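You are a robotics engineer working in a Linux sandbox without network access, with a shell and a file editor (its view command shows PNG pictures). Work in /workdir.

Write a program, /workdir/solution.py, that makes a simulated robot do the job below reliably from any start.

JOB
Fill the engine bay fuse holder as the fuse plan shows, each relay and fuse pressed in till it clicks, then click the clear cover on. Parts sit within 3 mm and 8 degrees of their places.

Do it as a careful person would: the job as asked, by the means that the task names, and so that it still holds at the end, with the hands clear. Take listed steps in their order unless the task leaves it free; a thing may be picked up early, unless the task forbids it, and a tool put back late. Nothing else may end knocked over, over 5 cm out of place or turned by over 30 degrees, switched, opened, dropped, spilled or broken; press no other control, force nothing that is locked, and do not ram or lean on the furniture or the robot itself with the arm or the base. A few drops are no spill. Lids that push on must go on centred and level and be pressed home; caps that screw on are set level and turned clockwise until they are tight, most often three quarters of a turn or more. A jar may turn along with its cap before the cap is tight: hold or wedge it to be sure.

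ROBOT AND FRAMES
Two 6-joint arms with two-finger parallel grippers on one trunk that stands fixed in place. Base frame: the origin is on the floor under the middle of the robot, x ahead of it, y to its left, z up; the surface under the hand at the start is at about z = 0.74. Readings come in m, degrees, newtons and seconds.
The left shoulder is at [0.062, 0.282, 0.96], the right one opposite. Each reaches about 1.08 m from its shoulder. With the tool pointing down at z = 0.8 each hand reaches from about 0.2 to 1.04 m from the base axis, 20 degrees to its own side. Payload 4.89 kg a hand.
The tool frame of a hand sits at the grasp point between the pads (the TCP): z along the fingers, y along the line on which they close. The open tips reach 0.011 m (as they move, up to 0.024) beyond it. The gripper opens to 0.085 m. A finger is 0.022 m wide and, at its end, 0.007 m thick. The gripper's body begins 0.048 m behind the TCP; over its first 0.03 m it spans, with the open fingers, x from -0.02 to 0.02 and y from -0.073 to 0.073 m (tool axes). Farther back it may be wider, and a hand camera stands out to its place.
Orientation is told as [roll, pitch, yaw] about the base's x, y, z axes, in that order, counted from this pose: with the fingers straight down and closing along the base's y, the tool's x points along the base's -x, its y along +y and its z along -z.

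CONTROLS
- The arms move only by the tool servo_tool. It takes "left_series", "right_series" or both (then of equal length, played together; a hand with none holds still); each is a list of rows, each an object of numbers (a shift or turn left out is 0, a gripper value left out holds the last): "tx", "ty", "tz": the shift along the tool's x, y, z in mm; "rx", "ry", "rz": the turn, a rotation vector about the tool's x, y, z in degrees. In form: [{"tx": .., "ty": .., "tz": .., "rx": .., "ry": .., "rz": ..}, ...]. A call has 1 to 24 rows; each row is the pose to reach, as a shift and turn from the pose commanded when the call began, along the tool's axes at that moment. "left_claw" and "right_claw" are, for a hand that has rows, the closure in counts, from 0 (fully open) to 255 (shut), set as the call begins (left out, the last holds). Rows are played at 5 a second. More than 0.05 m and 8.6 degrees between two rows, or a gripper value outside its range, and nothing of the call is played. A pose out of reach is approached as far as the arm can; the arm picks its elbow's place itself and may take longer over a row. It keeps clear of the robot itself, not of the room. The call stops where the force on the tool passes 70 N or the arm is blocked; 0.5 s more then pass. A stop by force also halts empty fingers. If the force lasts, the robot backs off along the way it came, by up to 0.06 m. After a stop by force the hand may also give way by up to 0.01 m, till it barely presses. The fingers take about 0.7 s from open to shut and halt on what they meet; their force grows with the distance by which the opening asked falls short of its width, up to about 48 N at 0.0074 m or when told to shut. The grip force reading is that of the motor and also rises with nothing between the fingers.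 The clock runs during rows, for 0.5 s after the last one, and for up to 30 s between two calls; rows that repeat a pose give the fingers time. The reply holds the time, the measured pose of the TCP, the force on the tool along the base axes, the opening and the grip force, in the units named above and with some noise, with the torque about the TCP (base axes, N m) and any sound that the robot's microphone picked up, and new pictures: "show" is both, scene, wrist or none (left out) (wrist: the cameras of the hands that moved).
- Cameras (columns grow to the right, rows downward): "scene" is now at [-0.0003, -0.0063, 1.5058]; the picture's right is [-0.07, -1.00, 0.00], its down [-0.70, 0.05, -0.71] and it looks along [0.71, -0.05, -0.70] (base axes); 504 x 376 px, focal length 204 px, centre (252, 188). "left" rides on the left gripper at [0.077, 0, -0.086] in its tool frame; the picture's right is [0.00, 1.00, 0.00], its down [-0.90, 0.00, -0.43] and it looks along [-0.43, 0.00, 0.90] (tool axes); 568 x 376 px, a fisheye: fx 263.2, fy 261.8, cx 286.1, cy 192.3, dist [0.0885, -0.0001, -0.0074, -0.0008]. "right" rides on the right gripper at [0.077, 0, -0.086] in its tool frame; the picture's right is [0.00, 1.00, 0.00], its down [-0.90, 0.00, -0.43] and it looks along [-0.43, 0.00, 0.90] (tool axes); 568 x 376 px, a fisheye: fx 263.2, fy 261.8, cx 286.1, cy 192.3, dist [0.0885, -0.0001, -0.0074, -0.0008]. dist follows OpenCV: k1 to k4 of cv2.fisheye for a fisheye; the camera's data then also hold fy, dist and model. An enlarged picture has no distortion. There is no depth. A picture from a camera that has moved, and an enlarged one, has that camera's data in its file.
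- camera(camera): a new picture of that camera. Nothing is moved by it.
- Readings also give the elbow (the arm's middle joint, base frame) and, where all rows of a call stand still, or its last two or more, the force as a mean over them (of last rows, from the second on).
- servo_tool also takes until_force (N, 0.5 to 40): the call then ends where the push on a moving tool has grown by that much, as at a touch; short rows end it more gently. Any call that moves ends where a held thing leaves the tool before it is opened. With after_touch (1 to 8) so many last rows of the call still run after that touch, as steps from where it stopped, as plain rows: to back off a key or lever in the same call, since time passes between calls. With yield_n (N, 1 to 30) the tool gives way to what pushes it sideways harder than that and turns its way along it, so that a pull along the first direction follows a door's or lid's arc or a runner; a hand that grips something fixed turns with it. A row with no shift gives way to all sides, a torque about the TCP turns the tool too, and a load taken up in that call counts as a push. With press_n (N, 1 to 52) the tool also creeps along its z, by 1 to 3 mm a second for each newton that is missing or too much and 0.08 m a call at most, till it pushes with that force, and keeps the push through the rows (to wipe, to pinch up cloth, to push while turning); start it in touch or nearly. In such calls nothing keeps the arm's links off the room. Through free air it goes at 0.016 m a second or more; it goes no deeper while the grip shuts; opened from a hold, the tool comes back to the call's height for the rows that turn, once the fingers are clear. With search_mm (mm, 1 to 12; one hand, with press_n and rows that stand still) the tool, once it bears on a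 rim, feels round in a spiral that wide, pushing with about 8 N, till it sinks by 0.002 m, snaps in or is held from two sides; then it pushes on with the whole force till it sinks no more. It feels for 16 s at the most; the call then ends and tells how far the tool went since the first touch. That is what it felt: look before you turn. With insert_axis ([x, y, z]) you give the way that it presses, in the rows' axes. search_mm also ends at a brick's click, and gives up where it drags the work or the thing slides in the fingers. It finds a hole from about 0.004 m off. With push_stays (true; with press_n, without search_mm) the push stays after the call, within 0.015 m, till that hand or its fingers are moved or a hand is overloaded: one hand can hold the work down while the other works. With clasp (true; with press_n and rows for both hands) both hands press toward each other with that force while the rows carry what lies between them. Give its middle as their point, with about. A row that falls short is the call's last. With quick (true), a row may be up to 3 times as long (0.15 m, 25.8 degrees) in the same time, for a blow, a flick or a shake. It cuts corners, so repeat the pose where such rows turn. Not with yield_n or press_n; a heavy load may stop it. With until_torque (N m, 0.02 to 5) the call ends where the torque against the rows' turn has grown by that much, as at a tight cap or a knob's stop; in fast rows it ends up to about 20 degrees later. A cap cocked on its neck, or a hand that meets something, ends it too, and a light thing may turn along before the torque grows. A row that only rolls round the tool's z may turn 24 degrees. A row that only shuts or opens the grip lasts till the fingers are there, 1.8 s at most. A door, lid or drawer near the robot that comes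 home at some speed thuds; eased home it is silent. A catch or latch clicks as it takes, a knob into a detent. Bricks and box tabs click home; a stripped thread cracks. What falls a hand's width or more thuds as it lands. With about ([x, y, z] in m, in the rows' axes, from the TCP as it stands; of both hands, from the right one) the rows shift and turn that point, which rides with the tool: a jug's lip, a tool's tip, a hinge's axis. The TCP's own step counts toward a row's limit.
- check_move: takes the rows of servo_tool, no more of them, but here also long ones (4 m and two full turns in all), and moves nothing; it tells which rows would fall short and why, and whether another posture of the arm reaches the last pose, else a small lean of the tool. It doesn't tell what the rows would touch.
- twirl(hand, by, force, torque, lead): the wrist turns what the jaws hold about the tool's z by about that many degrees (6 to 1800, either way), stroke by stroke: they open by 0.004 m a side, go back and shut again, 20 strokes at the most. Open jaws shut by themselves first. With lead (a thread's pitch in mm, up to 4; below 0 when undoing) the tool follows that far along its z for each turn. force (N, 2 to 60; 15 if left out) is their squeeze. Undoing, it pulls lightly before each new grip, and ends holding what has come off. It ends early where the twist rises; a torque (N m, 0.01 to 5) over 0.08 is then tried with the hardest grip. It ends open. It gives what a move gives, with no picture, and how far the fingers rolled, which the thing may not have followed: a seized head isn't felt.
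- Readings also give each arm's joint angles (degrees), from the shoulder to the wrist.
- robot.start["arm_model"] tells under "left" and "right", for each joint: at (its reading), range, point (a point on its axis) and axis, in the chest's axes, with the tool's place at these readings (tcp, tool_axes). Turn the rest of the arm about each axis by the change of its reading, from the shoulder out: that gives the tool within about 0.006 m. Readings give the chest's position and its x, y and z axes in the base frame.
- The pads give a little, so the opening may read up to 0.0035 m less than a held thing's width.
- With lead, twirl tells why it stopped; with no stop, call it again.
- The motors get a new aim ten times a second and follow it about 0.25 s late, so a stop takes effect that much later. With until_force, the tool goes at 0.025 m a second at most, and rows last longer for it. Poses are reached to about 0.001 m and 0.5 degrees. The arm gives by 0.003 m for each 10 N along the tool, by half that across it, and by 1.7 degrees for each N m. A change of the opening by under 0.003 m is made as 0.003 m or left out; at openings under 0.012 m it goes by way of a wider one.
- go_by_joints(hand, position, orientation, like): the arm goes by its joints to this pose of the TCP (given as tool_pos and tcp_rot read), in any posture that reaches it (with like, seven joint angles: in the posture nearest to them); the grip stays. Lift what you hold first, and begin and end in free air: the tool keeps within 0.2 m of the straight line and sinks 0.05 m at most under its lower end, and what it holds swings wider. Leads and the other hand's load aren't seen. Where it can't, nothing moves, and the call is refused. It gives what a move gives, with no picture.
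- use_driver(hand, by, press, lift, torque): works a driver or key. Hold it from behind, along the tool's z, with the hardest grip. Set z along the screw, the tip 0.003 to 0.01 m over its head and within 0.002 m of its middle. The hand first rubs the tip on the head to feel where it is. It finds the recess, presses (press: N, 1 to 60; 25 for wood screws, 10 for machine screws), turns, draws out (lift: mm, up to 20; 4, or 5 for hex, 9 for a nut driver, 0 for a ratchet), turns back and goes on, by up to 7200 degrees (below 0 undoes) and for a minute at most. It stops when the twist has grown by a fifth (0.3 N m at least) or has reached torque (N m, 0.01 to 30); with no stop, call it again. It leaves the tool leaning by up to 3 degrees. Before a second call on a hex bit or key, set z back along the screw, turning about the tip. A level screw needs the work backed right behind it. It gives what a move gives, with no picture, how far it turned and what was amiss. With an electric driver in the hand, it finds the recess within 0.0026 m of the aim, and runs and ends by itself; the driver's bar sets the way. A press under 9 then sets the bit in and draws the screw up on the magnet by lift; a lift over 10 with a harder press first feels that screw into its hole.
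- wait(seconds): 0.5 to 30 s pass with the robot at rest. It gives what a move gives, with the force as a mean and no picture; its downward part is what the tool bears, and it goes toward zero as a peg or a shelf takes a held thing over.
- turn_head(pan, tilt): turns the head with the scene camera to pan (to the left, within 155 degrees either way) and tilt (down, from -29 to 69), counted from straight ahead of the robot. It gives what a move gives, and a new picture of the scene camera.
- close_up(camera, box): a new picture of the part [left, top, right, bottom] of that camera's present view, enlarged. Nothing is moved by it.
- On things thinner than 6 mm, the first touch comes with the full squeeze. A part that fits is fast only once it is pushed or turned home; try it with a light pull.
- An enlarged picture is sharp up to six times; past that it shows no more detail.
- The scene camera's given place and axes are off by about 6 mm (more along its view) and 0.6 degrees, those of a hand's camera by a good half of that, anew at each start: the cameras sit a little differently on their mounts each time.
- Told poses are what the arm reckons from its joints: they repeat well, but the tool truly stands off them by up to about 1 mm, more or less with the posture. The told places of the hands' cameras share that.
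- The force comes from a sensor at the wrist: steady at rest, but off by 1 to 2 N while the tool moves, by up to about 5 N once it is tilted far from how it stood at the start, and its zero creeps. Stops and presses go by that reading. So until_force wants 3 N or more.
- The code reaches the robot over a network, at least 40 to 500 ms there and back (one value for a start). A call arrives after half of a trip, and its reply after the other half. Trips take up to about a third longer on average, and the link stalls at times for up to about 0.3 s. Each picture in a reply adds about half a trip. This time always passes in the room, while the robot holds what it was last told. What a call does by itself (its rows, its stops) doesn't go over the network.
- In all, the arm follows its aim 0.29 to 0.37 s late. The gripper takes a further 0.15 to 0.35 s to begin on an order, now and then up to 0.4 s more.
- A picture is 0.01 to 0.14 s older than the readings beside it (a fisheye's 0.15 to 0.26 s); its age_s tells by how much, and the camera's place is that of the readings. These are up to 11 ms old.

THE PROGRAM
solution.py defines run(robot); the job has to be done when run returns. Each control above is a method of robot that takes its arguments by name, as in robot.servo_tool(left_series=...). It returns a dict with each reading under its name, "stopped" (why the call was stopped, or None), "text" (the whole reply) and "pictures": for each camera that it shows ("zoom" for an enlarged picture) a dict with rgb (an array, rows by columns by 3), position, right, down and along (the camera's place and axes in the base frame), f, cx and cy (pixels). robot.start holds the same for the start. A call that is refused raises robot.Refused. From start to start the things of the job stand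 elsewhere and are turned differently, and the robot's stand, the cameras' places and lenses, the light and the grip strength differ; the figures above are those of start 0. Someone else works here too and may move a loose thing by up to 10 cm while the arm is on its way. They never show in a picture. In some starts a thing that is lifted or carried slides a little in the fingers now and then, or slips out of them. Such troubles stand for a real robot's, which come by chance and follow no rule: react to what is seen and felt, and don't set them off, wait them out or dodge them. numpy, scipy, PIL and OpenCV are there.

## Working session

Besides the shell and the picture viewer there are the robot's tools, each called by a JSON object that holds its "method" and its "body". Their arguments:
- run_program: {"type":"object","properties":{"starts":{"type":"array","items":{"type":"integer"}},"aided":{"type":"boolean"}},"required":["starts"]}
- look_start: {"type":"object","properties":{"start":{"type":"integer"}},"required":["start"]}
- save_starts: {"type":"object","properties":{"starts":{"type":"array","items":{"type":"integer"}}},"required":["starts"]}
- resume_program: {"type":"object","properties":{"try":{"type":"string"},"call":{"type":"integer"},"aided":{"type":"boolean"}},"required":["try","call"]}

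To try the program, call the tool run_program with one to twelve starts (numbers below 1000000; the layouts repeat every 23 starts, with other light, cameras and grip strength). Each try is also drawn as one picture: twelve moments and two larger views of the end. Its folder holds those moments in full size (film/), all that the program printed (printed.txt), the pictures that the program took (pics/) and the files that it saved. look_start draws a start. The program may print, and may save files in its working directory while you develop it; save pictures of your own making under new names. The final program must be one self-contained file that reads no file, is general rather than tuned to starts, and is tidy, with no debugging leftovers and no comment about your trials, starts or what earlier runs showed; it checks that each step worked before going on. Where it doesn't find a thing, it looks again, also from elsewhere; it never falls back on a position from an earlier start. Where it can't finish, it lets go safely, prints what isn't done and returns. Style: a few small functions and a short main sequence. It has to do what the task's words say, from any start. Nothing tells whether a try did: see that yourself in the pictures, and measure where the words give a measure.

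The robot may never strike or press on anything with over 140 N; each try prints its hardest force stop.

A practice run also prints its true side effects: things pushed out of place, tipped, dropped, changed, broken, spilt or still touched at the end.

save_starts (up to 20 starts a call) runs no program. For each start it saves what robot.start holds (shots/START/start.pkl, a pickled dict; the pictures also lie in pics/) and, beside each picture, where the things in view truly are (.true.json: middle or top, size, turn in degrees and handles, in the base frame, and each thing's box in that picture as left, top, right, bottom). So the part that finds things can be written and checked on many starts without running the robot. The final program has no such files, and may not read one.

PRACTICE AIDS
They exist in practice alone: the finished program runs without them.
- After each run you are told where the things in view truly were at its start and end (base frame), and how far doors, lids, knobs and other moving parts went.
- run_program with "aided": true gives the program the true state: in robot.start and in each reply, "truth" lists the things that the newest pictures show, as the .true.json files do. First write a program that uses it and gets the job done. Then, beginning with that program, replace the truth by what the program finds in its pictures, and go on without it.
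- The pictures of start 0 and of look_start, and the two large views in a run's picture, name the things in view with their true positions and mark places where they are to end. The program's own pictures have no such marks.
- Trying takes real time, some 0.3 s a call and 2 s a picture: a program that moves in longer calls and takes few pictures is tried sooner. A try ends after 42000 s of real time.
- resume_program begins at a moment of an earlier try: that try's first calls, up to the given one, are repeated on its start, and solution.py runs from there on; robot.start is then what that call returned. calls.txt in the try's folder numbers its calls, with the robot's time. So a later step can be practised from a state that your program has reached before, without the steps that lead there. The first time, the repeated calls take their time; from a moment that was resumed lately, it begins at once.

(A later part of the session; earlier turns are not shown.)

```bash
cd /workdir; grep -c ok /tmp/mock.txt; grep -v ok /tmp/mock.txt | cut -c1-170 | head -30; echo; for s in 7 28; do echo "== $s"; grep -hE "STOP|short|TEXT|MISHAP" runs/017_start$s/log.txt | cut -c1-330 | tail -n 6; done; echo; grep -ho "off [0-9.]* [0-9.]*" runs/017_start*/log.txt | wc -l; grep -hoE "short [^|]*" runs/017_start*/log.txt | head -20
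```

```text
130
5 38 5 ('STUCK', np.float64(0.08), [('clear', [0.811, -0.216], -33), ('red', [1.022, 0.033], 124)])
11 41 10 ('STUCK', np.float64(-0.07), [('clear', [0.83, -0.502], -155), ('yellow', [0.968, -0.052], -147)])
12 43 11 ('STUCK', np.float64(0.03), [('clear', [0.823, -0.394], 129), ('green', [1.029, -0.019], 143)])
19 39 37 ('STUCK', np.float64(0.03), [('clear', [0.862, -0.35], 101), ('green', [0.978, 0.018], 80), ('green', [1.021, 0.065], 162)])
21 38 22 ('STUCK', np.float64(-0.07), [('clear', [0.926, -0.515], -28), ('blue', [0.974, -0.007], 48)])
23 36 6 ('STUCK', np.float64(-0.07), [('clear', [0.931, -0.483], -107), ('blue', [0.958, 0.068], -140), ('yellow', [1.047, 0.022], 102)])
25 43 10 ('STUCK', np.float64(0.03), [('clear', [0.953, -0.399], -53), ('blue', [1.005, -0.018], -32)])
28 38 9 ('STUCK', np.float64(0.03), [('clear', [0.81, -0.252], 135), ('red', [1.0, -0.039], -98), ('pink', [0.977, 0.027], 146)])
30 37 7 ('STUCK', np.float64(-0.07), [('clear', [0.957, -0.487], -62), ('blue', [1.033, 0.112], -15)])
32 36 6 ('STUCK', np.float64(0.08), [('clear', [0.937, -0.363], 168), ('yellow', [1.025, 0.19], 177), ('green', [0.97, 0.156], -46)])
35 37 6 ('STUCK', np.float64(-0.07), [('clear', [0.982, -0.473], 146), ('blue', [0.99, 0.035], 158)])
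41 38 8 ('STUCK', np.float64(0.03), [('clear', [0.92, -0.255], 44), ('blue', [1.003, 0.011], 138)])
42 40 7 ('STUCK', np.float64(-0.07), [('clear', [0.819, -0.514], 94), ('red', [0.972, -0.066], -172)])
45 42 8 ('STUCK', np.float64(0.08), [('clear', [0.902, -0.315], 107), ('blue', [1.008, 0.04], 112)])
48 39 7 ('STUCK', np.float64(-0.07), [('clear', [0.93, -0.486], 32), ('blue', [0.971, -0.163], -133)])
50 39 8 ('STUCK', np.float64(0.08), [('clear', [0.847, -0.282], -157), ('yellow', [1.045, -0.004], -108)])
53 40 7 ('STUCK', np.float64(0.08), [('clear', [0.821, -0.287], 115), ('blue', [1.011, 0.012], -175)])
60 36 4 ('STUCK', np.float64(-0.07), [('clear', [0.998, -0.368], -65), ('yellow', [1.027, -0.047], 68)])
64 43 12 ('STUCK', np.float64(0.03), [('clear', [0.884, -0.309], 70), ('green', [0.998, 0.07], 52), ('blue', [0.999, 0.116], 88)])
65 37 7 ('STUCK', np.float64(-0.07), [('clear', [0.899, -0.364], 128), ('yellow', [1.049, 0.108], -9), ('pink', [0.976, -0.043], -158)])
69 37 8 ('STUCK', np.float64(-0.07), [('clear', [0.895, -0.474], 16), ('green', [0.975, -0.067], -21), ('blue', [0.979, 0.039], -19)])
73 40 7 ('STUCK', np.float64(0.08), [('clear', [0.954, -0.201], 110), ('blue', [0.985, 0.117], 62)])
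76 37 6 ('STUCK', np.float64(0.03), [('clear', [0.816, -0.247], 22), ('green', [1.047, 0.067], 24), ('yellow', [0.972, 0.128], -148)])
77 41 9 ('STUCK', np.float64(-0.07), [('clear', [0.864, -0.368], 108), ('red', [0.981, -0.151], -93)])
78 39 9 ('STUCK', np.float64(0.08), [('clear', [0.874, -0.262], -43), ('red', [1.034, -0.001], -31), ('red', [1.017, 0.099], -164)])
80 40 7 ('STUCK', np.float64(0.08), [('clear', [0.955, -0.306], -124), ('blue', [0.992, 0.123], -124)])
82 38 6 ('STUCK', np.float64(0.08), [('clear', [0.882, -0.355], -99), ('blue', [0.983, -0.007], -16)])
84 37 10 ('STUCK', np.float64(0.03), [('clear', [0.845, -0.354], 54), ('yellow', [0.979, -0.063], -83)])
90 41 7 ('STUCK', np.float64(0.03), [('clear', [0.971, -0.274], -180), ('blue', [1.026, 0.06], -1)])
93 41 12 ('STUCK', np.float64(0.08), [('clear', [0.888, -0.311], -168), ('yellow', [1.006, 0.078], -48)])

== 7
116 l black I0 22 | s 1.32 1.32 | seen 0.3 0 | low 7.5 g 0.0 | p14 6.7  | p24 6.0  | p34 4.8  | p44 3.7  | low 18.9 g -24.0 | p30 18.5  | p42 18.5  | STOP 138 stopped in row 3 (left hand): the force on the tool passed i | p52 15.5 *
374 r green T 37 | s | MISHAP
414 r green T 37 | short 418 [ 1. -2. -3.] 0.4 28 at [0.848 0.092 0.797] | s 1.27 | seen 0.8 1 | low 0.5 g 0.1
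== 28
short 33 [-3. -3.  1.] 0.6 21 at [0.921 0.229 1.068] | 55 survey 19 of 19
316 r black T 45 | s | MISHAP
TEXT time_s: 844.1 left_tool_pos: [0.4501, 0.5502, 1.0196] left_tcp_rot: [0.0, 0.0, -0.2] left_force: [-0.3, 0.2, -0.6] left_moment: [-0.05, -0.03, 0.0] left_finger_gap: 0.026 left_finger_force: 0.0 left_joint angles: [-37.5, -11.7, 0.0, 118.6, 106.9, 90.0, -37.7] left_elbow: [-0.004, 0.362, 1.3761] right_tool_pos: [0.7791, -0.3
short 323 [ 329.  151. -182.] 44.7 18 at [ 0.779 -0.399  0.838]

126
short 5 [-1. -1. -4.] 0.3 24 at [ 0.867 -0.009  1.05 ] 
short 137 [-72.  -6.  -3.] 49.1 27 at [ 0.79  -0.059  0.828] 
short 268 [-1.  3.  4.] 0.4 24 at [ 0.449 -0.547  1.024] 
short 384 [ 2. -1.  4.] 0.2 29 at [0.452 0.549 1.024] 
short 433 [6. 2. 1.] 0.7 30 at [ 0.73  -0.068  0.818] 
short 35 [-3. -4. -3.] 0.5 22 at [0.895 0.143 1.059] 
short 450 [3. 1. 3.] 0.4 25 at [ 0.453 -0.55   1.023] 
short 525 [4. 1. 3.] 0.4 23 at [0.454 0.551 1.023] 
short 367 [-35. 163.  -1.] 132.7 34 at [0.705 0.402 0.813] 
short 429 [ -5. 123.   1.] 157.5 47 at [0.729 0.37  0.813] 
short 499 [ 20. -38.   3.] 36.3 16 at [0.744 0.042 0.818] 
short 613 [22. 54.  3.] 29.8 20 at [0.746 0.284 0.815] 
short 751 [-3.  3. -1.] 0.3 25 at [0.901 0.035 1.043] 
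short 873 [2. 1. 4.] 0.2 25 at [0.96  0.157 0.811] 
short 889 [0. 1. 4.] 0.4 31 at [ 0.45  -0.549  1.024] 
short 1044 [ 2. -2. -3.] 0.5 25 at [0.907 0.03  1.041] 
short 46 [-1.  1. -5.] 0.2 22 at [ 0.896 -0.137  1.057] 
short 214 [4. 1. 2.] 0.4 28 at [ 0.78  -0.164  0.829] 
short 33 [-3. -3.  1.] 0.6 21 at [0.921 0.229 1.068] 
short by 0.015 m and 0.0 degrees) right joints allow a turn about the tool's z of: [180.0, -160.0] chest position: [0.0, -0.0, 0.96] chest axes: [[1.0, 0.0, -0.0001], [0.0, 1.0, 0.0], [0.0001, 0.0, 1.0]] head pan, tilt: [0.1, 36.0]
```

```bash
cd /workdir; for s in 0 8 11; do echo "== $s"; grep -hE "MISHAP|srch|survey" runs/017_start$s/log.txt | sed -E 's/stopped in (row [0-9]+) \([a-z ]+\): the held thing left[^|]*/\1 LEFT /g; s/\| s [0-9. ]+//' | cut -c1-170; done
```

```text
== 0
52 survey 19 of 19
75 r blue T 37 | s | MISHAP
102 survey 18 of 18
132 r blue I8 0 | seen 0.2 0 | STOP 137 row 17 LEFT | short 137 [-72.  -6.  -3.] 49.1 27 at [ 0.79  -0.059  0.828] | MISHAP
163 survey 17 of 17
292 l red T 45 | seen 0.5 1 | STOP 301 row 5 LEFT | low 24.2 g -3.2 | MISHAP
324 survey 12 of 12
== 8
55 survey 19 of 19
87 r yellow I9 0 | seen 1.2 0 | low 17.1 g -0.2 | p14 16.5  | STOP 97 stopped in row 6 (right hand): it sank and bears again, or i | srch 11.1  | low -25.1 g -0.2 | MISHA
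126 survey 18 of 18
126 r yellow I9 0 | seen 2.5 3 | low 8.4 g -0.2 | p14 8.4  | srch 8.1  | short 138 [ 4. -1. -6.] 0.7 26 at [ 0.658 -0.005  0.813] | low -38.2 g -0.2 | MISHAP
166 survey 18 of 18
241 r grey I4 15 | seen 1.4 1 | STOP 247 row 12 LEFT | short 247 [-8. -1. 26.] 0.3 17 at [ 0.904 -0.082  0.876] | MISHAP
273 survey 15 of 15
284 r orange I3 22 | seen 3.4 0 | STOP 293 row 15 LEFT | short 293 [-33.  -1.   4.] 0.2 43 at [ 0.879 -0.048  0.854] | MISHAP
319 survey 15 of 15
344 r grey T 45 | seen 0.7 1 | STOP 349 row 23 LEFT | short 349 [  8. -54.  -0.] 67.8 35 at [ 0.74  -0.138  0.82 ] | MISHAP
375 survey 14 of 14
591 r black S 15 | off 6.4 0.5 | seen 0.9 3 | STOP 596 row 6 LEFT | short 596 [ 186. -110.    9.] 87.2 51 at [ 0.904 -0.18   0.823] | MISHAP
621 survey 6 of 6
637 l pink T 53 | seen 1.3 0 | STOP 643 row 21 LEFT | short 643 [23. 70. -0.] 106.7 38 at [0.756 0.115 0.813] | MISHAP
667 survey 6 of 6
843 r clear I18 8 | seen 0.9 0 | low 8.1 g -0.1 | p14 7.9  | STOP 853 stopped in row 6 (right hand): it sank and bears again, or i | srch 8.9  | low -19.4 g -0.1 | MISHAP
878 survey 1 of 1
== 11
54 survey 19 of 19
94 l pink I10 0 | seen 0.7 1 | STOP 99 row 14 LEFT | MISHAP
147 survey 17 of 18
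161 l yellow I9 0 | seen 0.5 1 | low 11.3 g 0.0 | p14 11.1  | STOP 169 stopped in row 6 (left hand): it sank and bears again, or is | srch 4.3  | p24 0.4 *
223 l green T 45 | seen 1.0 0 | low 14.2 g 0.0 | low -3.4 g 0.0 | MISHAP
280 survey 14 of 15
361 l yellow T 53 | seen 0.7 0 | STOP 367 row 13 LEFT | short 367 [-35. 163.  -1.] 132.7 34 at [0.705 0.402 0.813] | MISHAP
418 survey 11 of 12
423 l yellow T 45 | seen 0.5 0 | ERR 0.4 180 | STOP 429 row 16 LEFT | short 429 [ -5. 123.   1.] 157.5 47 at [0.729 0.37  0.813] | MISHAP
475 survey 11 of 12
494 l grey S 0 | off 7.3 0.1 | seen 2.0 2 | STOP 499 row 8 LEFT | short 499 [ 20. -38.   3.] 36.3 16 at [0.744 0.042 0.818] | MISHAP
546 survey 10 of 11
608 l red S 0 | seen 0.4 1 | STOP 613 row 13 LEFT | short 613 [22. 54.  3.] 29.8 20 at [0.746 0.284 0.815] | MISHAP
658 survey 8 of 9
711 l pink S 15 | off 10.9 0.1 | s | MISHAP
short 751 [-3.  3. -1.] 0.3 25 at [0.901 0.035 1.043] | 760 survey 6 of 7
760 l pink S 15 | s | MISHAP
815 survey 6 of 7
815 l pink S 15 | s | MISHAP
869 survey 6 of 7
998 l green T 45 | seen 0.6 0 | STOP 1004 row 8 LEFT | low 10.8 g -3.2 | MISHAP
short 1044 [ 2. -2. -3.] 0.5 25 at [0.907 0.03  1.041] | 1052 survey 3 of 4
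```

```bash
cd /workdir && wc -l src/*.py && cat src/a_geom.py src/b_arm.py
```

```text
  160 src/a_geom.py
  118 src/b_arm.py
  128 src/c_holder.py
   75 src/d_bench.py
  212 src/e_see.py
  112 src/f_plan.py
  213 src/g_work.py
   52 src/h_main.py
   82 src/x_aided.py
   32 src/x_collect.py
   88 src/x_log.py
   28 src/y_collect.py
   19 src/y_slip.py
 1319 total
"""Fill the engine bay fuse holder as its plan shows, then click the cover on.

Every part is brought upright on the table by one or two regrips, taken across its
thickness, and pressed into its socket until it clicks. Poses are 4 x 4 matrices in
the base frame; lengths are in metres and angles in degrees.
"""
import functools
import itertools
from dataclasses import dataclass, replace

import cv2
import numpy as np
from scipy.ndimage import binary_fill_holes
from scipy.optimize import least_squares, minimize
from scipy.spatial.transform import Rotation

TABLE = 0.74
UP = np.array([0.0, 0.0, 1.0])
FLIP = np.diag([-1.0, 1.0, -1.0, 1.0])
CORNERS = np.array(list(itertools.product((-1, 1), repeat=3)))


# ---------------------------------------------------------------- geometry

def frame(p=(0, 0, 0), yaw=0, pitch=0, roll=0):
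    (cr, cp, cy), (sr, sp, sy) = (f(np.radians([roll, pitch, yaw])) for f in (np.cos, np.sin))
    return np.array([[cy * cp, cy * sp * sr - sy * cr, cy * sp * cr + sy * sr, p[0]],
                     [sy * cp, sy * sp * sr + cy * cr, sy * sp * cr - cy * sr, p[1]],
                     [-sp, cp * sr, cp * cr, p[2]],
                     [0, 0, 0, 1.0]])


def inverse(pose):
    return np.linalg.inv(pose)


def apply(pose, points):
    return np.asarray(points) @ pose[:3, :3].T + pose[:3, 3]


def raised(pose, height):
    return frame((0, 0, height)) @ pose


def heading(vector):
    return np.degrees(np.arctan2(vector[1], vector[0]))


def distance(a, b):
    return np.linalg.norm(a[:3, 3] - b[:3, 3])


def angle(a, b):
    return np.degrees(np.arccos(np.clip((np.sum(a[:3, :3] * b[:3, :3]) - 1) / 2, -1, 1)))


def nudge(v):
    """The small pose change given by a shift and a rotation vector in radians."""
    pose = frame(v[:3])
    pose[:3, :3] = Rotation.from_rotvec(v[3:]).as_matrix()
    return pose


def box(x, y, z):
    """A box from its ranges, as the matrix that maps the cube of side 2 onto it."""
    ranges = np.array([x, y, z], float)
    return frame(ranges.mean(1)) @ np.diag([*np.abs(ranges[:, 1] - ranges[:, 0]) / 2, 1])


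def clearance(these, those, enough=0.02):
    """The least gap between two sets of boxes by separating axes, up to `enough`."""
    a, b = np.reshape(these, (-1, 4, 4)), np.reshape(those, (-1, 4, 4))
    reach = [np.abs(s[:, :3, :3]).sum(2) for s in (a, b)]
    apart = np.abs(a[:, None, :3, 3] - b[None, :, :3, 3]) - reach[0][:, None] - reach[1][None]
    i, j = np.nonzero(apart.max(2) < enough)
    if not len(i):
        return enough
    ea, eb = a[i, :3, :3].transpose(0, 2, 1), b[j, :3, :3].transpose(0, 2, 1)
    edges = np.concatenate([ea, eb], 1)
    axes = np.concatenate([edges, np.cross(ea[:, :, None], eb[:, None]).reshape(-1, 9, 3)], 1)
    axes /= np.linalg.norm(axes, axis=2, keepdims=True) + 1e-12
    gap = np.abs(np.einsum("nij,nj->ni", axes, a[i, :3, 3] - b[j, :3, 3]))
    gap -= np.abs(axes @ edges.transpose(0, 2, 1)).sum(2)
    return min(enough, gap.max(1).min())


# ---------------------------------------------------------------- pictures

class View:
    """A pinhole picture and the pose of its camera."""

    def __init__(self, picture, mount=np.eye(4)):
        self.rgb = np.asarray(picture["rgb"], np.float32)
        self.f, self.centre = picture["f"], np.array([picture["cx"], picture["cy"]]) - 0.5
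        axes = np.stack([picture[k] for k in ("right", "down", "along")], 1)
        self.told = frame(picture["position"])
        self.told[:3, :3] = Rotation.from_matrix(axes).as_matrix()
        self.pose = self.told @ mount

    def project(self, points):
        local = (np.asarray(points) - self.pose[:3, 3]) @ self.pose[:3, :3]
        return self.centre + self.f * local[..., :2] / np.maximum(local[..., 2:], 1e-3)

    def on_level(self, pixels, z):
        """Where the rays through these pixels meet the height z."""
        xy = (np.asarray(pixels) - self.centre) / self.f
        rays = np.concatenate([xy, np.ones_like(xy[..., :1])], -1) @ self.pose[:3, :3].T
        return self.pose[:3, 3] + rays * ((z - self.pose[2, 3]) / rays[..., 2])[..., None]

    def covered(self, boxes):
        """The pixels that show any of these boxes."""
        mask = np.zeros(self.rgb.shape[:2], np.uint8)
        for solid in boxes:
            cv2.fillConvexPoly(mask, cv2.convexHull(self.project(apply(solid, CORNERS)).round().astype(np.int32)), 1)
        return mask > 0

    def sample(self, image, points):
        """The values of an image of this view at points in space."""
        return sample(image, self.project(points))

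    def scale(self, point):
        """Pixels per metre at this point."""
        return self.f / ((point - self.pose[:3, 3]) @ self.pose[:3, 2])


def sample(image, pixels):
    where = pixels.reshape(-1, pixels.shape[-2], 2).astype(np.float32)
    values = cv2.remap(image.astype(np.float32, copy=False), where, None, cv2.INTER_LINEAR, borderValue=(np.nan,) * 4)
    return values.reshape(pixels.shape[:-1] + image.shape[2:])


def search(score, centre, span, step, yaws):
    """The place near `centre` and the yaw with the best score(places, yaw), as a pose, and that score."""
    xs, ys = (np.arange(-s, s + step / 2, step) for s in span)
    places = centre + np.array([(x, y, 0) for x in xs for y in ys])
    scores = np.array([score(places, yaw) for yaw in yaws])
    turn, place = np.unravel_index(scores.argmax(), scores.shape)

    def moved(v):
        return places[place] + [v[0] * step, v[1] * step, 0], yaws[turn] + (yaws[1] - yaws[0]) * v[2]

    best = minimize(lambda v: -score(*moved(v)), np.zeros(3), method="Nelder-Mead",
                    options=dict(initial_simplex=np.vstack([np.zeros(3), np.eye(3) / 2]), xatol=0.03, fatol=1))
    return frame(*moved(best.x)), -best.fun


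def zoom(robot, camera, wide, points, mount=np.eye(4)):
    """An enlarged view of the points; `wide` is the camera's present whole picture."""
    local = apply(inverse(View(wide, mount).pose), points)
    off_axis = np.linalg.norm(local[:, :2], axis=1, keepdims=True) + 1e-9
    spread = off_axis / np.maximum(local[:, 2:], 1e-3)
    if "dist" in wide:
        theta = np.arctan2(off_axis, local[:, 2:])
        spread = theta * (1 + sum(k * theta ** (2 * i + 2) for i, k in enumerate(wide["dist"])))
    pixels = [wide["cx"], wide["cy"]] + wide["f"] * spread * local[:, :2] / off_axis
    size = np.array(wide["rgb"].shape[1::-1])
    low, high = np.clip(pixels.min(0), 0, size - 40), np.clip(pixels.max(0), 40, size)
    reply = robot.close_up(camera=camera, box=[int(v) for v in (*low, *high)])
    return View(reply["pictures"]["zoom"], mount)


# ---------------------------------------------------------------- the arms

FINGER, OPEN = 0.011, 0.085
SHOULDER = np.array([0.06, 0.42, 0.96])
UPPER_ARM, FOREARM, WRIST_OFFSET, WRIST_LINK, HAND_LENGTH = 0.425, 0.392, 0.134, 0.1, 0.242
STRETCH_LIMIT, TWIST_LIMIT = 0.814, 176
CAMERA = np.array([0.077, 0.0, -0.086])


def tool_pose(p, yaw=0, pitch=0, roll=0):
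    return frame(p, yaw, pitch, roll) @ FLIP


def tip_length(gap):
    """How far the fingers reach beyond the TCP at this opening."""
    return np.interp(gap, [0.02, 0.035, 0.052, 0.085], [0.024, 0.0232, 0.0205, 0.011])


@functools.cache
def hand_boxes(gap):
    """The gripper's body, its plug, the camera and the fingers at this opening, in the tool frame."""
    tip = tip_length(gap)
    boxes = [box((-0.02, 0.02), (-0.073, 0.073), (-0.1, -0.048)),
             box((-0.04, 0.04), (-0.04, 0.04), (-0.2, -0.092)),
             box((-0.06, -0.035), (-0.015, 0.015), (-0.125, -0.083)),
             frame(CAMERA, pitch=-25.5) @ box((-0.018, 0.018), (-0.018, 0.018), (-0.03, 0.006))]
    for side in (-1, 1):
        for half, thick, start, end in ((FINGER, 0.007, 0, 0.007), (FINGER, 0.014, 0.006, 0.036),
                                        (0.015, 0.027, 0.035, 0.055), (0.02, 0.038, 0.053, 0.075)):
            boxes.append(box((-half, half), (side * gap / 2, side * (gap / 2 + thick)), (tip - end, tip - start)))
    return np.array(boxes)


class Blocked(Exception):
    """A move could not be planned or was stopped."""


class Arm:
    def __init__(self, robot, name):
        self.robot, self.name = robot, name
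        self.side = 1 if name == "left" else -1
        self.shoulder = SHOULDER * [1, self.side, 1]
        self.home = tool_pose((0.45, self.side * 0.55, 1.02))
        self.wide = robot.start["pictures"][name]
        self.mount, self.holder = np.eye(4), None
        self.read(robot.start)
        self.aim = self.pose
        self.lens = inverse(self.pose) @ View(self.wide).told

    def read(self, reply):
        roll, pitch, yaw = reply[self.name + "_tcp_rot"]
        self.pose = tool_pose(reply[self.name + "_tool_pos"], yaw, pitch, roll)
        self.gap = reply[self.name + "_finger_gap"]
        self.force = np.array(reply[self.name + "_force"])
        return reply

    def posture(self, poses):
        """For tool poses: the stretch of the arm, the last joint's angle, the arm's azimuth and both wrist joints."""
        along = poses[..., :3, 2]
        wrist = poses[..., :3, 3] - HAND_LENGTH * along
        out = wrist - self.shoulder
        radius = np.maximum(np.hypot(out[..., 0], out[..., 1]), 0.2)
        azimuth = np.arctan2(out[..., 1], out[..., 0]) + self.side * np.arcsin(WRIST_OFFSET / radius)
        across = np.stack([-np.sin(azimuth), np.cos(azimuth), 0 * azimuth], -1)
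        link = np.cross(along, across)
        link /= np.linalg.norm(link, axis=-1, keepdims=True)
        inner = wrist - WRIST_LINK * link
        stretch = np.linalg.norm(inner + self.side * WRIST_OFFSET * across - self.shoulder, axis=-1)
        twist = np.degrees(np.arctan2(-np.sum(link * poses[..., :3, 1], -1), -np.sum(link * poses[..., :3, 0], -1)))
        return stretch, twist, np.degrees(azimuth), np.stack([wrist, inner], -2)

    def reaches(self, poses, spare=0.005):
        """Are all these tool poses within reach, with some to spare?"""
        stretch, twist, _, joints = self.posture(np.asarray(poses))
        return bool(np.all((stretch < STRETCH_LIMIT - spare) & (stretch > 0.32 + spare) & (np.abs(twist) < TWIST_LIMIT - 1000 * spare))
                    and joints[..., 2].min() > TABLE + 0.1 + 2 * spare)

    def line(self, start, end, step=0.04, turn=8):
        """Poses on the straight way to `end`, turning the way that the last joint allows."""
        ends = []
        for pose in (start, end):
            roll, pitch, yaw = Rotation.from_matrix((pose @ FLIP)[:3, :3]).as_euler("xyz", degrees=True)
            _, twist, azimuth, _ = self.posture(pose)
            ends.append(np.array([*pose[:3, 3], yaw + 360 * round((azimuth + twist - yaw) / 360), pitch, roll]))
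        change = ends[1] - ends[0]
        count = int(max(np.linalg.norm(change[:3]) / step, np.linalg.norm(change[3:]) / turn)) + 1
        return [tool_pose(v[:3], *v[3:]) for v in ends[0] + np.outer(np.arange(1, count + 1) / count, change)]

    def play(self, poses, gap=None, **options):
        """Send the tool through the poses, setting the opening first if one is given."""
        if gap is not None:
            options[self.name + "_claw"] = int(np.clip((0.087 - gap) / 0.000346, 0, 255)) if gap else 255
        for first in range(0, len(poses), 24):
            chunk, rows = poses[first:first + 24], []
            for pose in chunk:
                local = inverse(self.aim) @ pose
                values = [*local[:3, 3] * 1000, *Rotation.from_matrix(local[:3, :3]).as_rotvec(degrees=True)]
                rows.append(dict(zip(("tx", "ty", "tz", "rx", "ry", "rz"), np.round(values, 3).tolist())))
            reply = self.read(self.robot.servo_tool(**{self.name + "_series": rows}, **options))
            cut_short = reply["stopped"] or "press_n" in options or distance(self.pose, chunk[-1]) > 0.02
            self.aim = self.pose if cut_short else chunk[-1]
            if cut_short:
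                break
        return reply

    def go(self, poses, gap=None):
        """Play poses that should lie in free air."""
        stopped = self.play(poses, gap)["stopped"]
        if stopped or distance(self.pose, poses[-1]) > 0.02:
            raise Blocked(f"the {self.name} arm was held up: {stopped}")

    def look(self, points):
        """An enlarged view of these points from where the hand is."""
        camera = self.pose @ self.lens
        wide = dict(self.wide, position=camera[:3, 3], right=camera[:3, 0], down=camera[:3, 1], along=camera[:3, 2])
        return zoom(self.robot, self.name, wide, points, self.mount)
```

```bash
cd /workdir && cat src/c_holder.py src/d_bench.py
```

```text
# ---------------------------------------------------------------- the holder and its plan

@dataclass(frozen=True)
class Shape:
    """What is gripped, upright in its own frame: x across its width, y across its thickness, z to its top."""
    size: tuple
    pins: float
    rim: float
    depth: float


FUSE = Shape((0.022, 0.016, 0.028), pins=0.0, rim=0.0466, depth=0.0106)
RELAY = Shape((0.028, 0.024, 0.038), pins=0.009, rim=0.053, depth=0.02)
HANDLE = Shape((0.07, 0.014, 0.016), pins=0.0, rim=0.086, depth=0.009)
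SHAPES = dict(black=RELAY, grey=RELAY, orange=RELAY, red=FUSE, yellow=FUSE, green=FUSE, blue=FUSE, pink=FUSE, clear=HANDLE)
SHELL = box((-0.12, 0.12), (-0.08, 0.08), (-0.059, -0.008))
ROWS = ((0.048, RELAY), (-0.002, FUSE), (-0.046, FUSE))
PITCH, SOCKET_WALL = 0.0364, 0.0035
SOCKETS = [(np.array([x, (2.5 - column) * PITCH, shape.rim]), shape) for x, shape in ROWS for column in range(6)]
HOLDER = np.array([box((-0.081, 0.081), (-0.126, 0.126), (0, 0.027)), box((-0.077, 0.077), (-0.122, 0.122), (0, 0.033)),
                   box((-0.016, 0.016), (-0.147, 0.147), (0, 0.014)), box((0.08, 0.116), (-0.063, -0.038), (0, 0.027)),
                   *(box((x - shape.size[1] / 2 - 0.004, x + shape.size[1] / 2 + 0.004), (-0.11, 0.11), (0, shape.rim))
                     for x, shape in ROWS)])
BENCH_X, BENCH_Y = (-0.272, 0.25), (-0.61, 0.61)
SURROUNDINGS = np.array([box((-0.29, 0.5), (-0.7, 0.7), (-0.1, 0.001)), box((0.24, 0.5), (-0.7, 0.7), (0, 0.18)),
                         box((-0.3, 0.5), (0.63, 0.9), (0, 0.12)), box((-0.3, 0.5), (-0.9, -0.63), (0, 0.12))])
CARD_LEAN = frame((0, 0, 0.006), pitch=30)
CARD = np.array([CARD_LEAN @ box((-0.006, 0.03), (-0.215, 0.215), (0, 0.305)), box((-0.014, 0.1), (-0.215, 0.215), (0, 0.012))])
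CARD_CELLS = np.array([(0, (2.5 - column) * 0.063, up) for up in (0.218, 0.1365, 0.0725) for column in range(6)])


def rim_points(inset=0.0, spread=(-0.3, 0, 0.3)):
    """Points on the outer top edges of all sockets, and their outward normals, in the holder's frame."""
    points, normals = [], []
    for (centre, shape), (axis, sign), along in itertools.product(SOCKETS, ((0, -1), (0, 1), (1, -1), (1, 1)), spread):
        outer = np.array(shape.size[1::-1]) + 2 * SOCKET_WALL
        normals.append(sign * np.eye(3)[axis])
        points.append(centre + normals[-1] * (outer[axis] / 2 - inset) + np.eye(3)[1 - axis] * along * outer[1 - axis])
    return np.array(points), np.array(normals)


def locate(view, image, marks, weights, centre, span, step, yaws):
    """The pose on the table at which the weighted marks gather the most of the image, and that score."""
    blurred = cv2.GaussianBlur(image, (0, 0), 0.4 * step * view.scale(centre))

    def score(places, yaw):
        values = view.sample(blurred, places[..., None, :] + apply(frame(yaw=yaw), marks))
        return np.nansum((values - np.nanmean(blurred)) * weights, -1) / np.abs(weights).sum()

    return search(score, centre, span, step, yaws)


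def locate_body(view, centre, span):
    """Find the holder roughly, as a dark body of its size with lighter table around it."""
    xs, ys = np.linspace(-0.065, 0.065, 12), np.linspace(-0.11, 0.11, 12)
    inside = [(x, y, 0.03) for x in xs for y in (-0.115, -0.09, -0.04, 0.04, 0.09, 0.115)] + [(-0.07, y, 0.013) for y in ys]
    around = [(x, y, 0.01) for x in xs for y in (-0.142, 0.142)] + [(x, y, z) for y in ys for x, z in ((-0.095, 0), (0.09, 0.05))]
    grey = view.rgb.mean(2)
    rim = round(0.008 * view.scale(centre))
    light = cv2.morphologyEx(grey, cv2.MORPH_OPEN, np.ones((rim, rim), np.uint8)) / np.percentile(grey, 75)
    weights = np.repeat([-1.0, 1.5], [len(inside), len(around)])
    return locate(view, np.clip(light, 0.35, 0.6), np.array(inside + around), weights, centre, span, 0.008, np.arange(-15, 16, 3))


def locate_sockets(view, guess, span, turn):
    """Find the holder near a guess by its light socket rims, with dark holes in them and dark lanes between the rows."""
    rims, _ = rim_points(0.0015)
    holes = [centre + [x, y, 0] for centre, _ in SOCKETS for x in (-0.003, 0.003) for y in (-0.007, 0.007)]
    lanes = [(x, y, 0.044) for x in (-0.066, -0.024, 0.02) for y in np.linspace(-0.105, 0.105, 36)]
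    weights = np.repeat([1.0, -1.2], [len(rims), len(holes) + len(lanes)])
    grey = view.rgb.mean(2)
    brightness = np.log(np.minimum(grey, np.percentile(grey, 90) * 0.6) + 8)
    return locate(view, brightness, np.vstack([rims, holes, lanes]), weights, guess[:3, 3], (span, span), 0.002,
                  heading(guess[:, 0]) + np.arange(-turn, turn + 1, 1.5))[0]


def cell_frames(half):
    """For each square of the plan, in the card's frame, eight points on a square of this half width around its middle."""
    ring = half * np.array([(0, y, z) for y in (-1, 0, 1) for z in (-1, 0, 1) if y or z])
    return apply(CARD_LEAN, CARD_CELLS[:, None] + ring)


def locate_card(view, centre, span, step, yaws):
    """Find the plan card by the coloured squares of its two rows of fuses."""
    marks = np.concatenate([cell_frames(half)[6:] for half in (0.0165, 0.0255)]).reshape(-1, 3)
    vivid = np.minimum(np.ptp(view.rgb, axis=2) / (view.rgb.max(2) + 30), 0.35)
    return locate(view, vivid, marks, np.repeat([1.0, -1.0], len(marks) // 2), centre, span, step, yaws)


def rim_edges(view, holder, reach):
    """Which rim points show a clear light-to-dark edge within `reach`, and the pixels of those edges."""
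    points, normals = rim_points()
    points, normals = apply(holder, points), normals @ holder[:3, :3].T
    offsets = np.linspace(-reach, reach, 31)
    probes = points[:, None] + normals[:, None] * offsets[:, None]
    grey = np.log(cv2.GaussianBlur(view.rgb.mean(2), (0, 0), 0.8) + 10)
    drop = np.nan_to_num(-np.gradient(view.sample(grey, probes), offsets * 1000, axis=1))
    best = drop.argmax(1)
    faces_away = np.sum((view.pose[:3, 3] - points) * normals, 1) < 0
    seen = np.flatnonzero(faces_away & (drop.max(1) > 0.35) & (best > 0) & (best < len(offsets) - 1))
    return seen, view.project(probes[seen, best[seen]])


def calibrate(views, guess):
    """The camera's error on its mount and the holder's pose that best explain all views, and the misfit."""
    points, normals = rim_points()

    def unpack(v):
        return nudge(v[:6] / 1000), guess @ frame(v[6:9] / 1000, v[9] / 10)

    def misfit(v):
        mount, holder = unpack(v)
        errors = []
        for view, (seen, pixels) in zip(views, edges):
            view.pose = view.told @ mount
            found = apply(inverse(holder), view.on_level(pixels, holder[2, 3] + points[seen, 2]))
            errors.append(1000 * np.sum((found - points[seen]) * normals[seen], 1))
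        return np.concatenate(errors + [v[:6] * [0.3, 0.3, 0.3, 0.15, 0.15, 0.15], v[8:9]])

    edges = [rim_edges(view, locate_sockets(view, guess, 0.012, 3), 0.0015) for view in views]
    v = np.zeros(10)
    for _ in range(4):
        v = least_squares(misfit, v, loss="soft_l1", f_scale=0.3).x
        errors = np.abs(misfit(v))
        edges = [rim_edges(view, unpack(v)[1], 0.0012) for view in views]
    per_column = sum(np.bincount(seen, minlength=len(points)) for seen, _ in edges).reshape(3, 6, -1).sum((0, 2))
    return (*unpack(v), np.percentile(errors, 75) / 1000 if per_column.min() > 6 else np.inf)


# ---------------------------------------------------------------- what is known of the bench

@dataclass(eq=False)
class Thing:
    """A fuse, a relay or the cover, which is known by its handle."""
    colour: str
    pose: np.ndarray

    def __str__(self):
        return f"{self.colour} " + {FUSE: "fuse", RELAY: "relay", HANDLE: "cover"}[self.shape]

    @property
    def shape(self):
        return SHAPES[self.colour]

    @property
    def solids(self):
        block = np.diag([*np.array(self.shape.size) / 2, 1])
        return np.array([block, SHELL] if self.shape is HANDLE else [block])

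    def boxes(self, margin=0.0):
        grown = self.solids
        grown[:, range(3), range(3)] += margin
        return self.pose @ grown

    def resting(self, place, attitude):
        """The same thing on the table at that place, turned as `attitude` is."""
        pose = attitude.copy()
        pose[:3, 3] = 0
        pose[:3, 3] = (*place[:2], TABLE - lowest(pose @ self.solids))
        return Thing(self.colour, pose)


def lowest(boxes):
    return np.min(boxes[..., 2, 3] - np.abs(boxes[..., 2, :3]).sum(-1))


class Bench:
    def __init__(self, robot):
        self.robot = robot
        self.arms = [Arm(robot, "left"), Arm(robot, "right")]
        self.holder = self.card = None
        self.wanted, self.seated, self.loose, self.proud, self.failed = [], {}, [], [], []

    def missing(self):
        """The colours of all that is not seated yet."""
        return [colour for index, colour in enumerate(self.wanted) if index not in self.seated]

    def obstacles(self, but=None):
        boxes = [self.holder @ HOLDER, self.holder @ SURROUNDINGS, self.card @ CARD]
        boxes += [thing.boxes(0.001) for thing in self.seated.values()]
        boxes += [thing.boxes(0.003) for thing in self.loose if thing is not but]
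        return np.concatenate(boxes)

    def seats(self, thing, holder):
        """The empty places of the plan for this thing, with its pose when it is home there."""
        shape = thing.shape
        height = shape.rim - shape.depth + shape.size[2] / 2
        if shape is HANDLE:
            return [(len(SOCKETS), holder @ frame((0, 0, height), yaw)) for yaw in (90, -90)]
        return [(index, holder @ frame((*SOCKETS[index][0][:2], height), -90))
                for index, colour in enumerate(self.wanted) if colour == thing.colour and index not in self.seated]

    def spots(self, thing, attitude, near):
        """Ways to set the thing down on free table, those nearest to a point first."""
        grid = [apply(self.holder, (x, y, 0)) for x in (-0.22, -0.18, -0.14, -0.08) for y in np.arange(-0.4, 0.41, 0.05)]
        obstacles = np.array([b for b in self.obstacles(thing) if lowest(b) > TABLE - 0.05])
        for place in sorted(grid, key=lambda place: np.linalg.norm(place[:2] - near[:2])):
            for yaw in (-90, -60, -120, -30, -150, 0, 180, 30, 150, 60, 120, 90):
                there = thing.resting(place, frame(yaw=yaw) @ attitude)
                edge = min(apply(inverse(self.holder) @ b, CORNERS)[:, 0].min() for b in there.boxes())
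                if edge > BENCH_X[0] + 0.03 and clearance(there.boxes(), obstacles, 0.035) >= 0.035:
                    yield there
```

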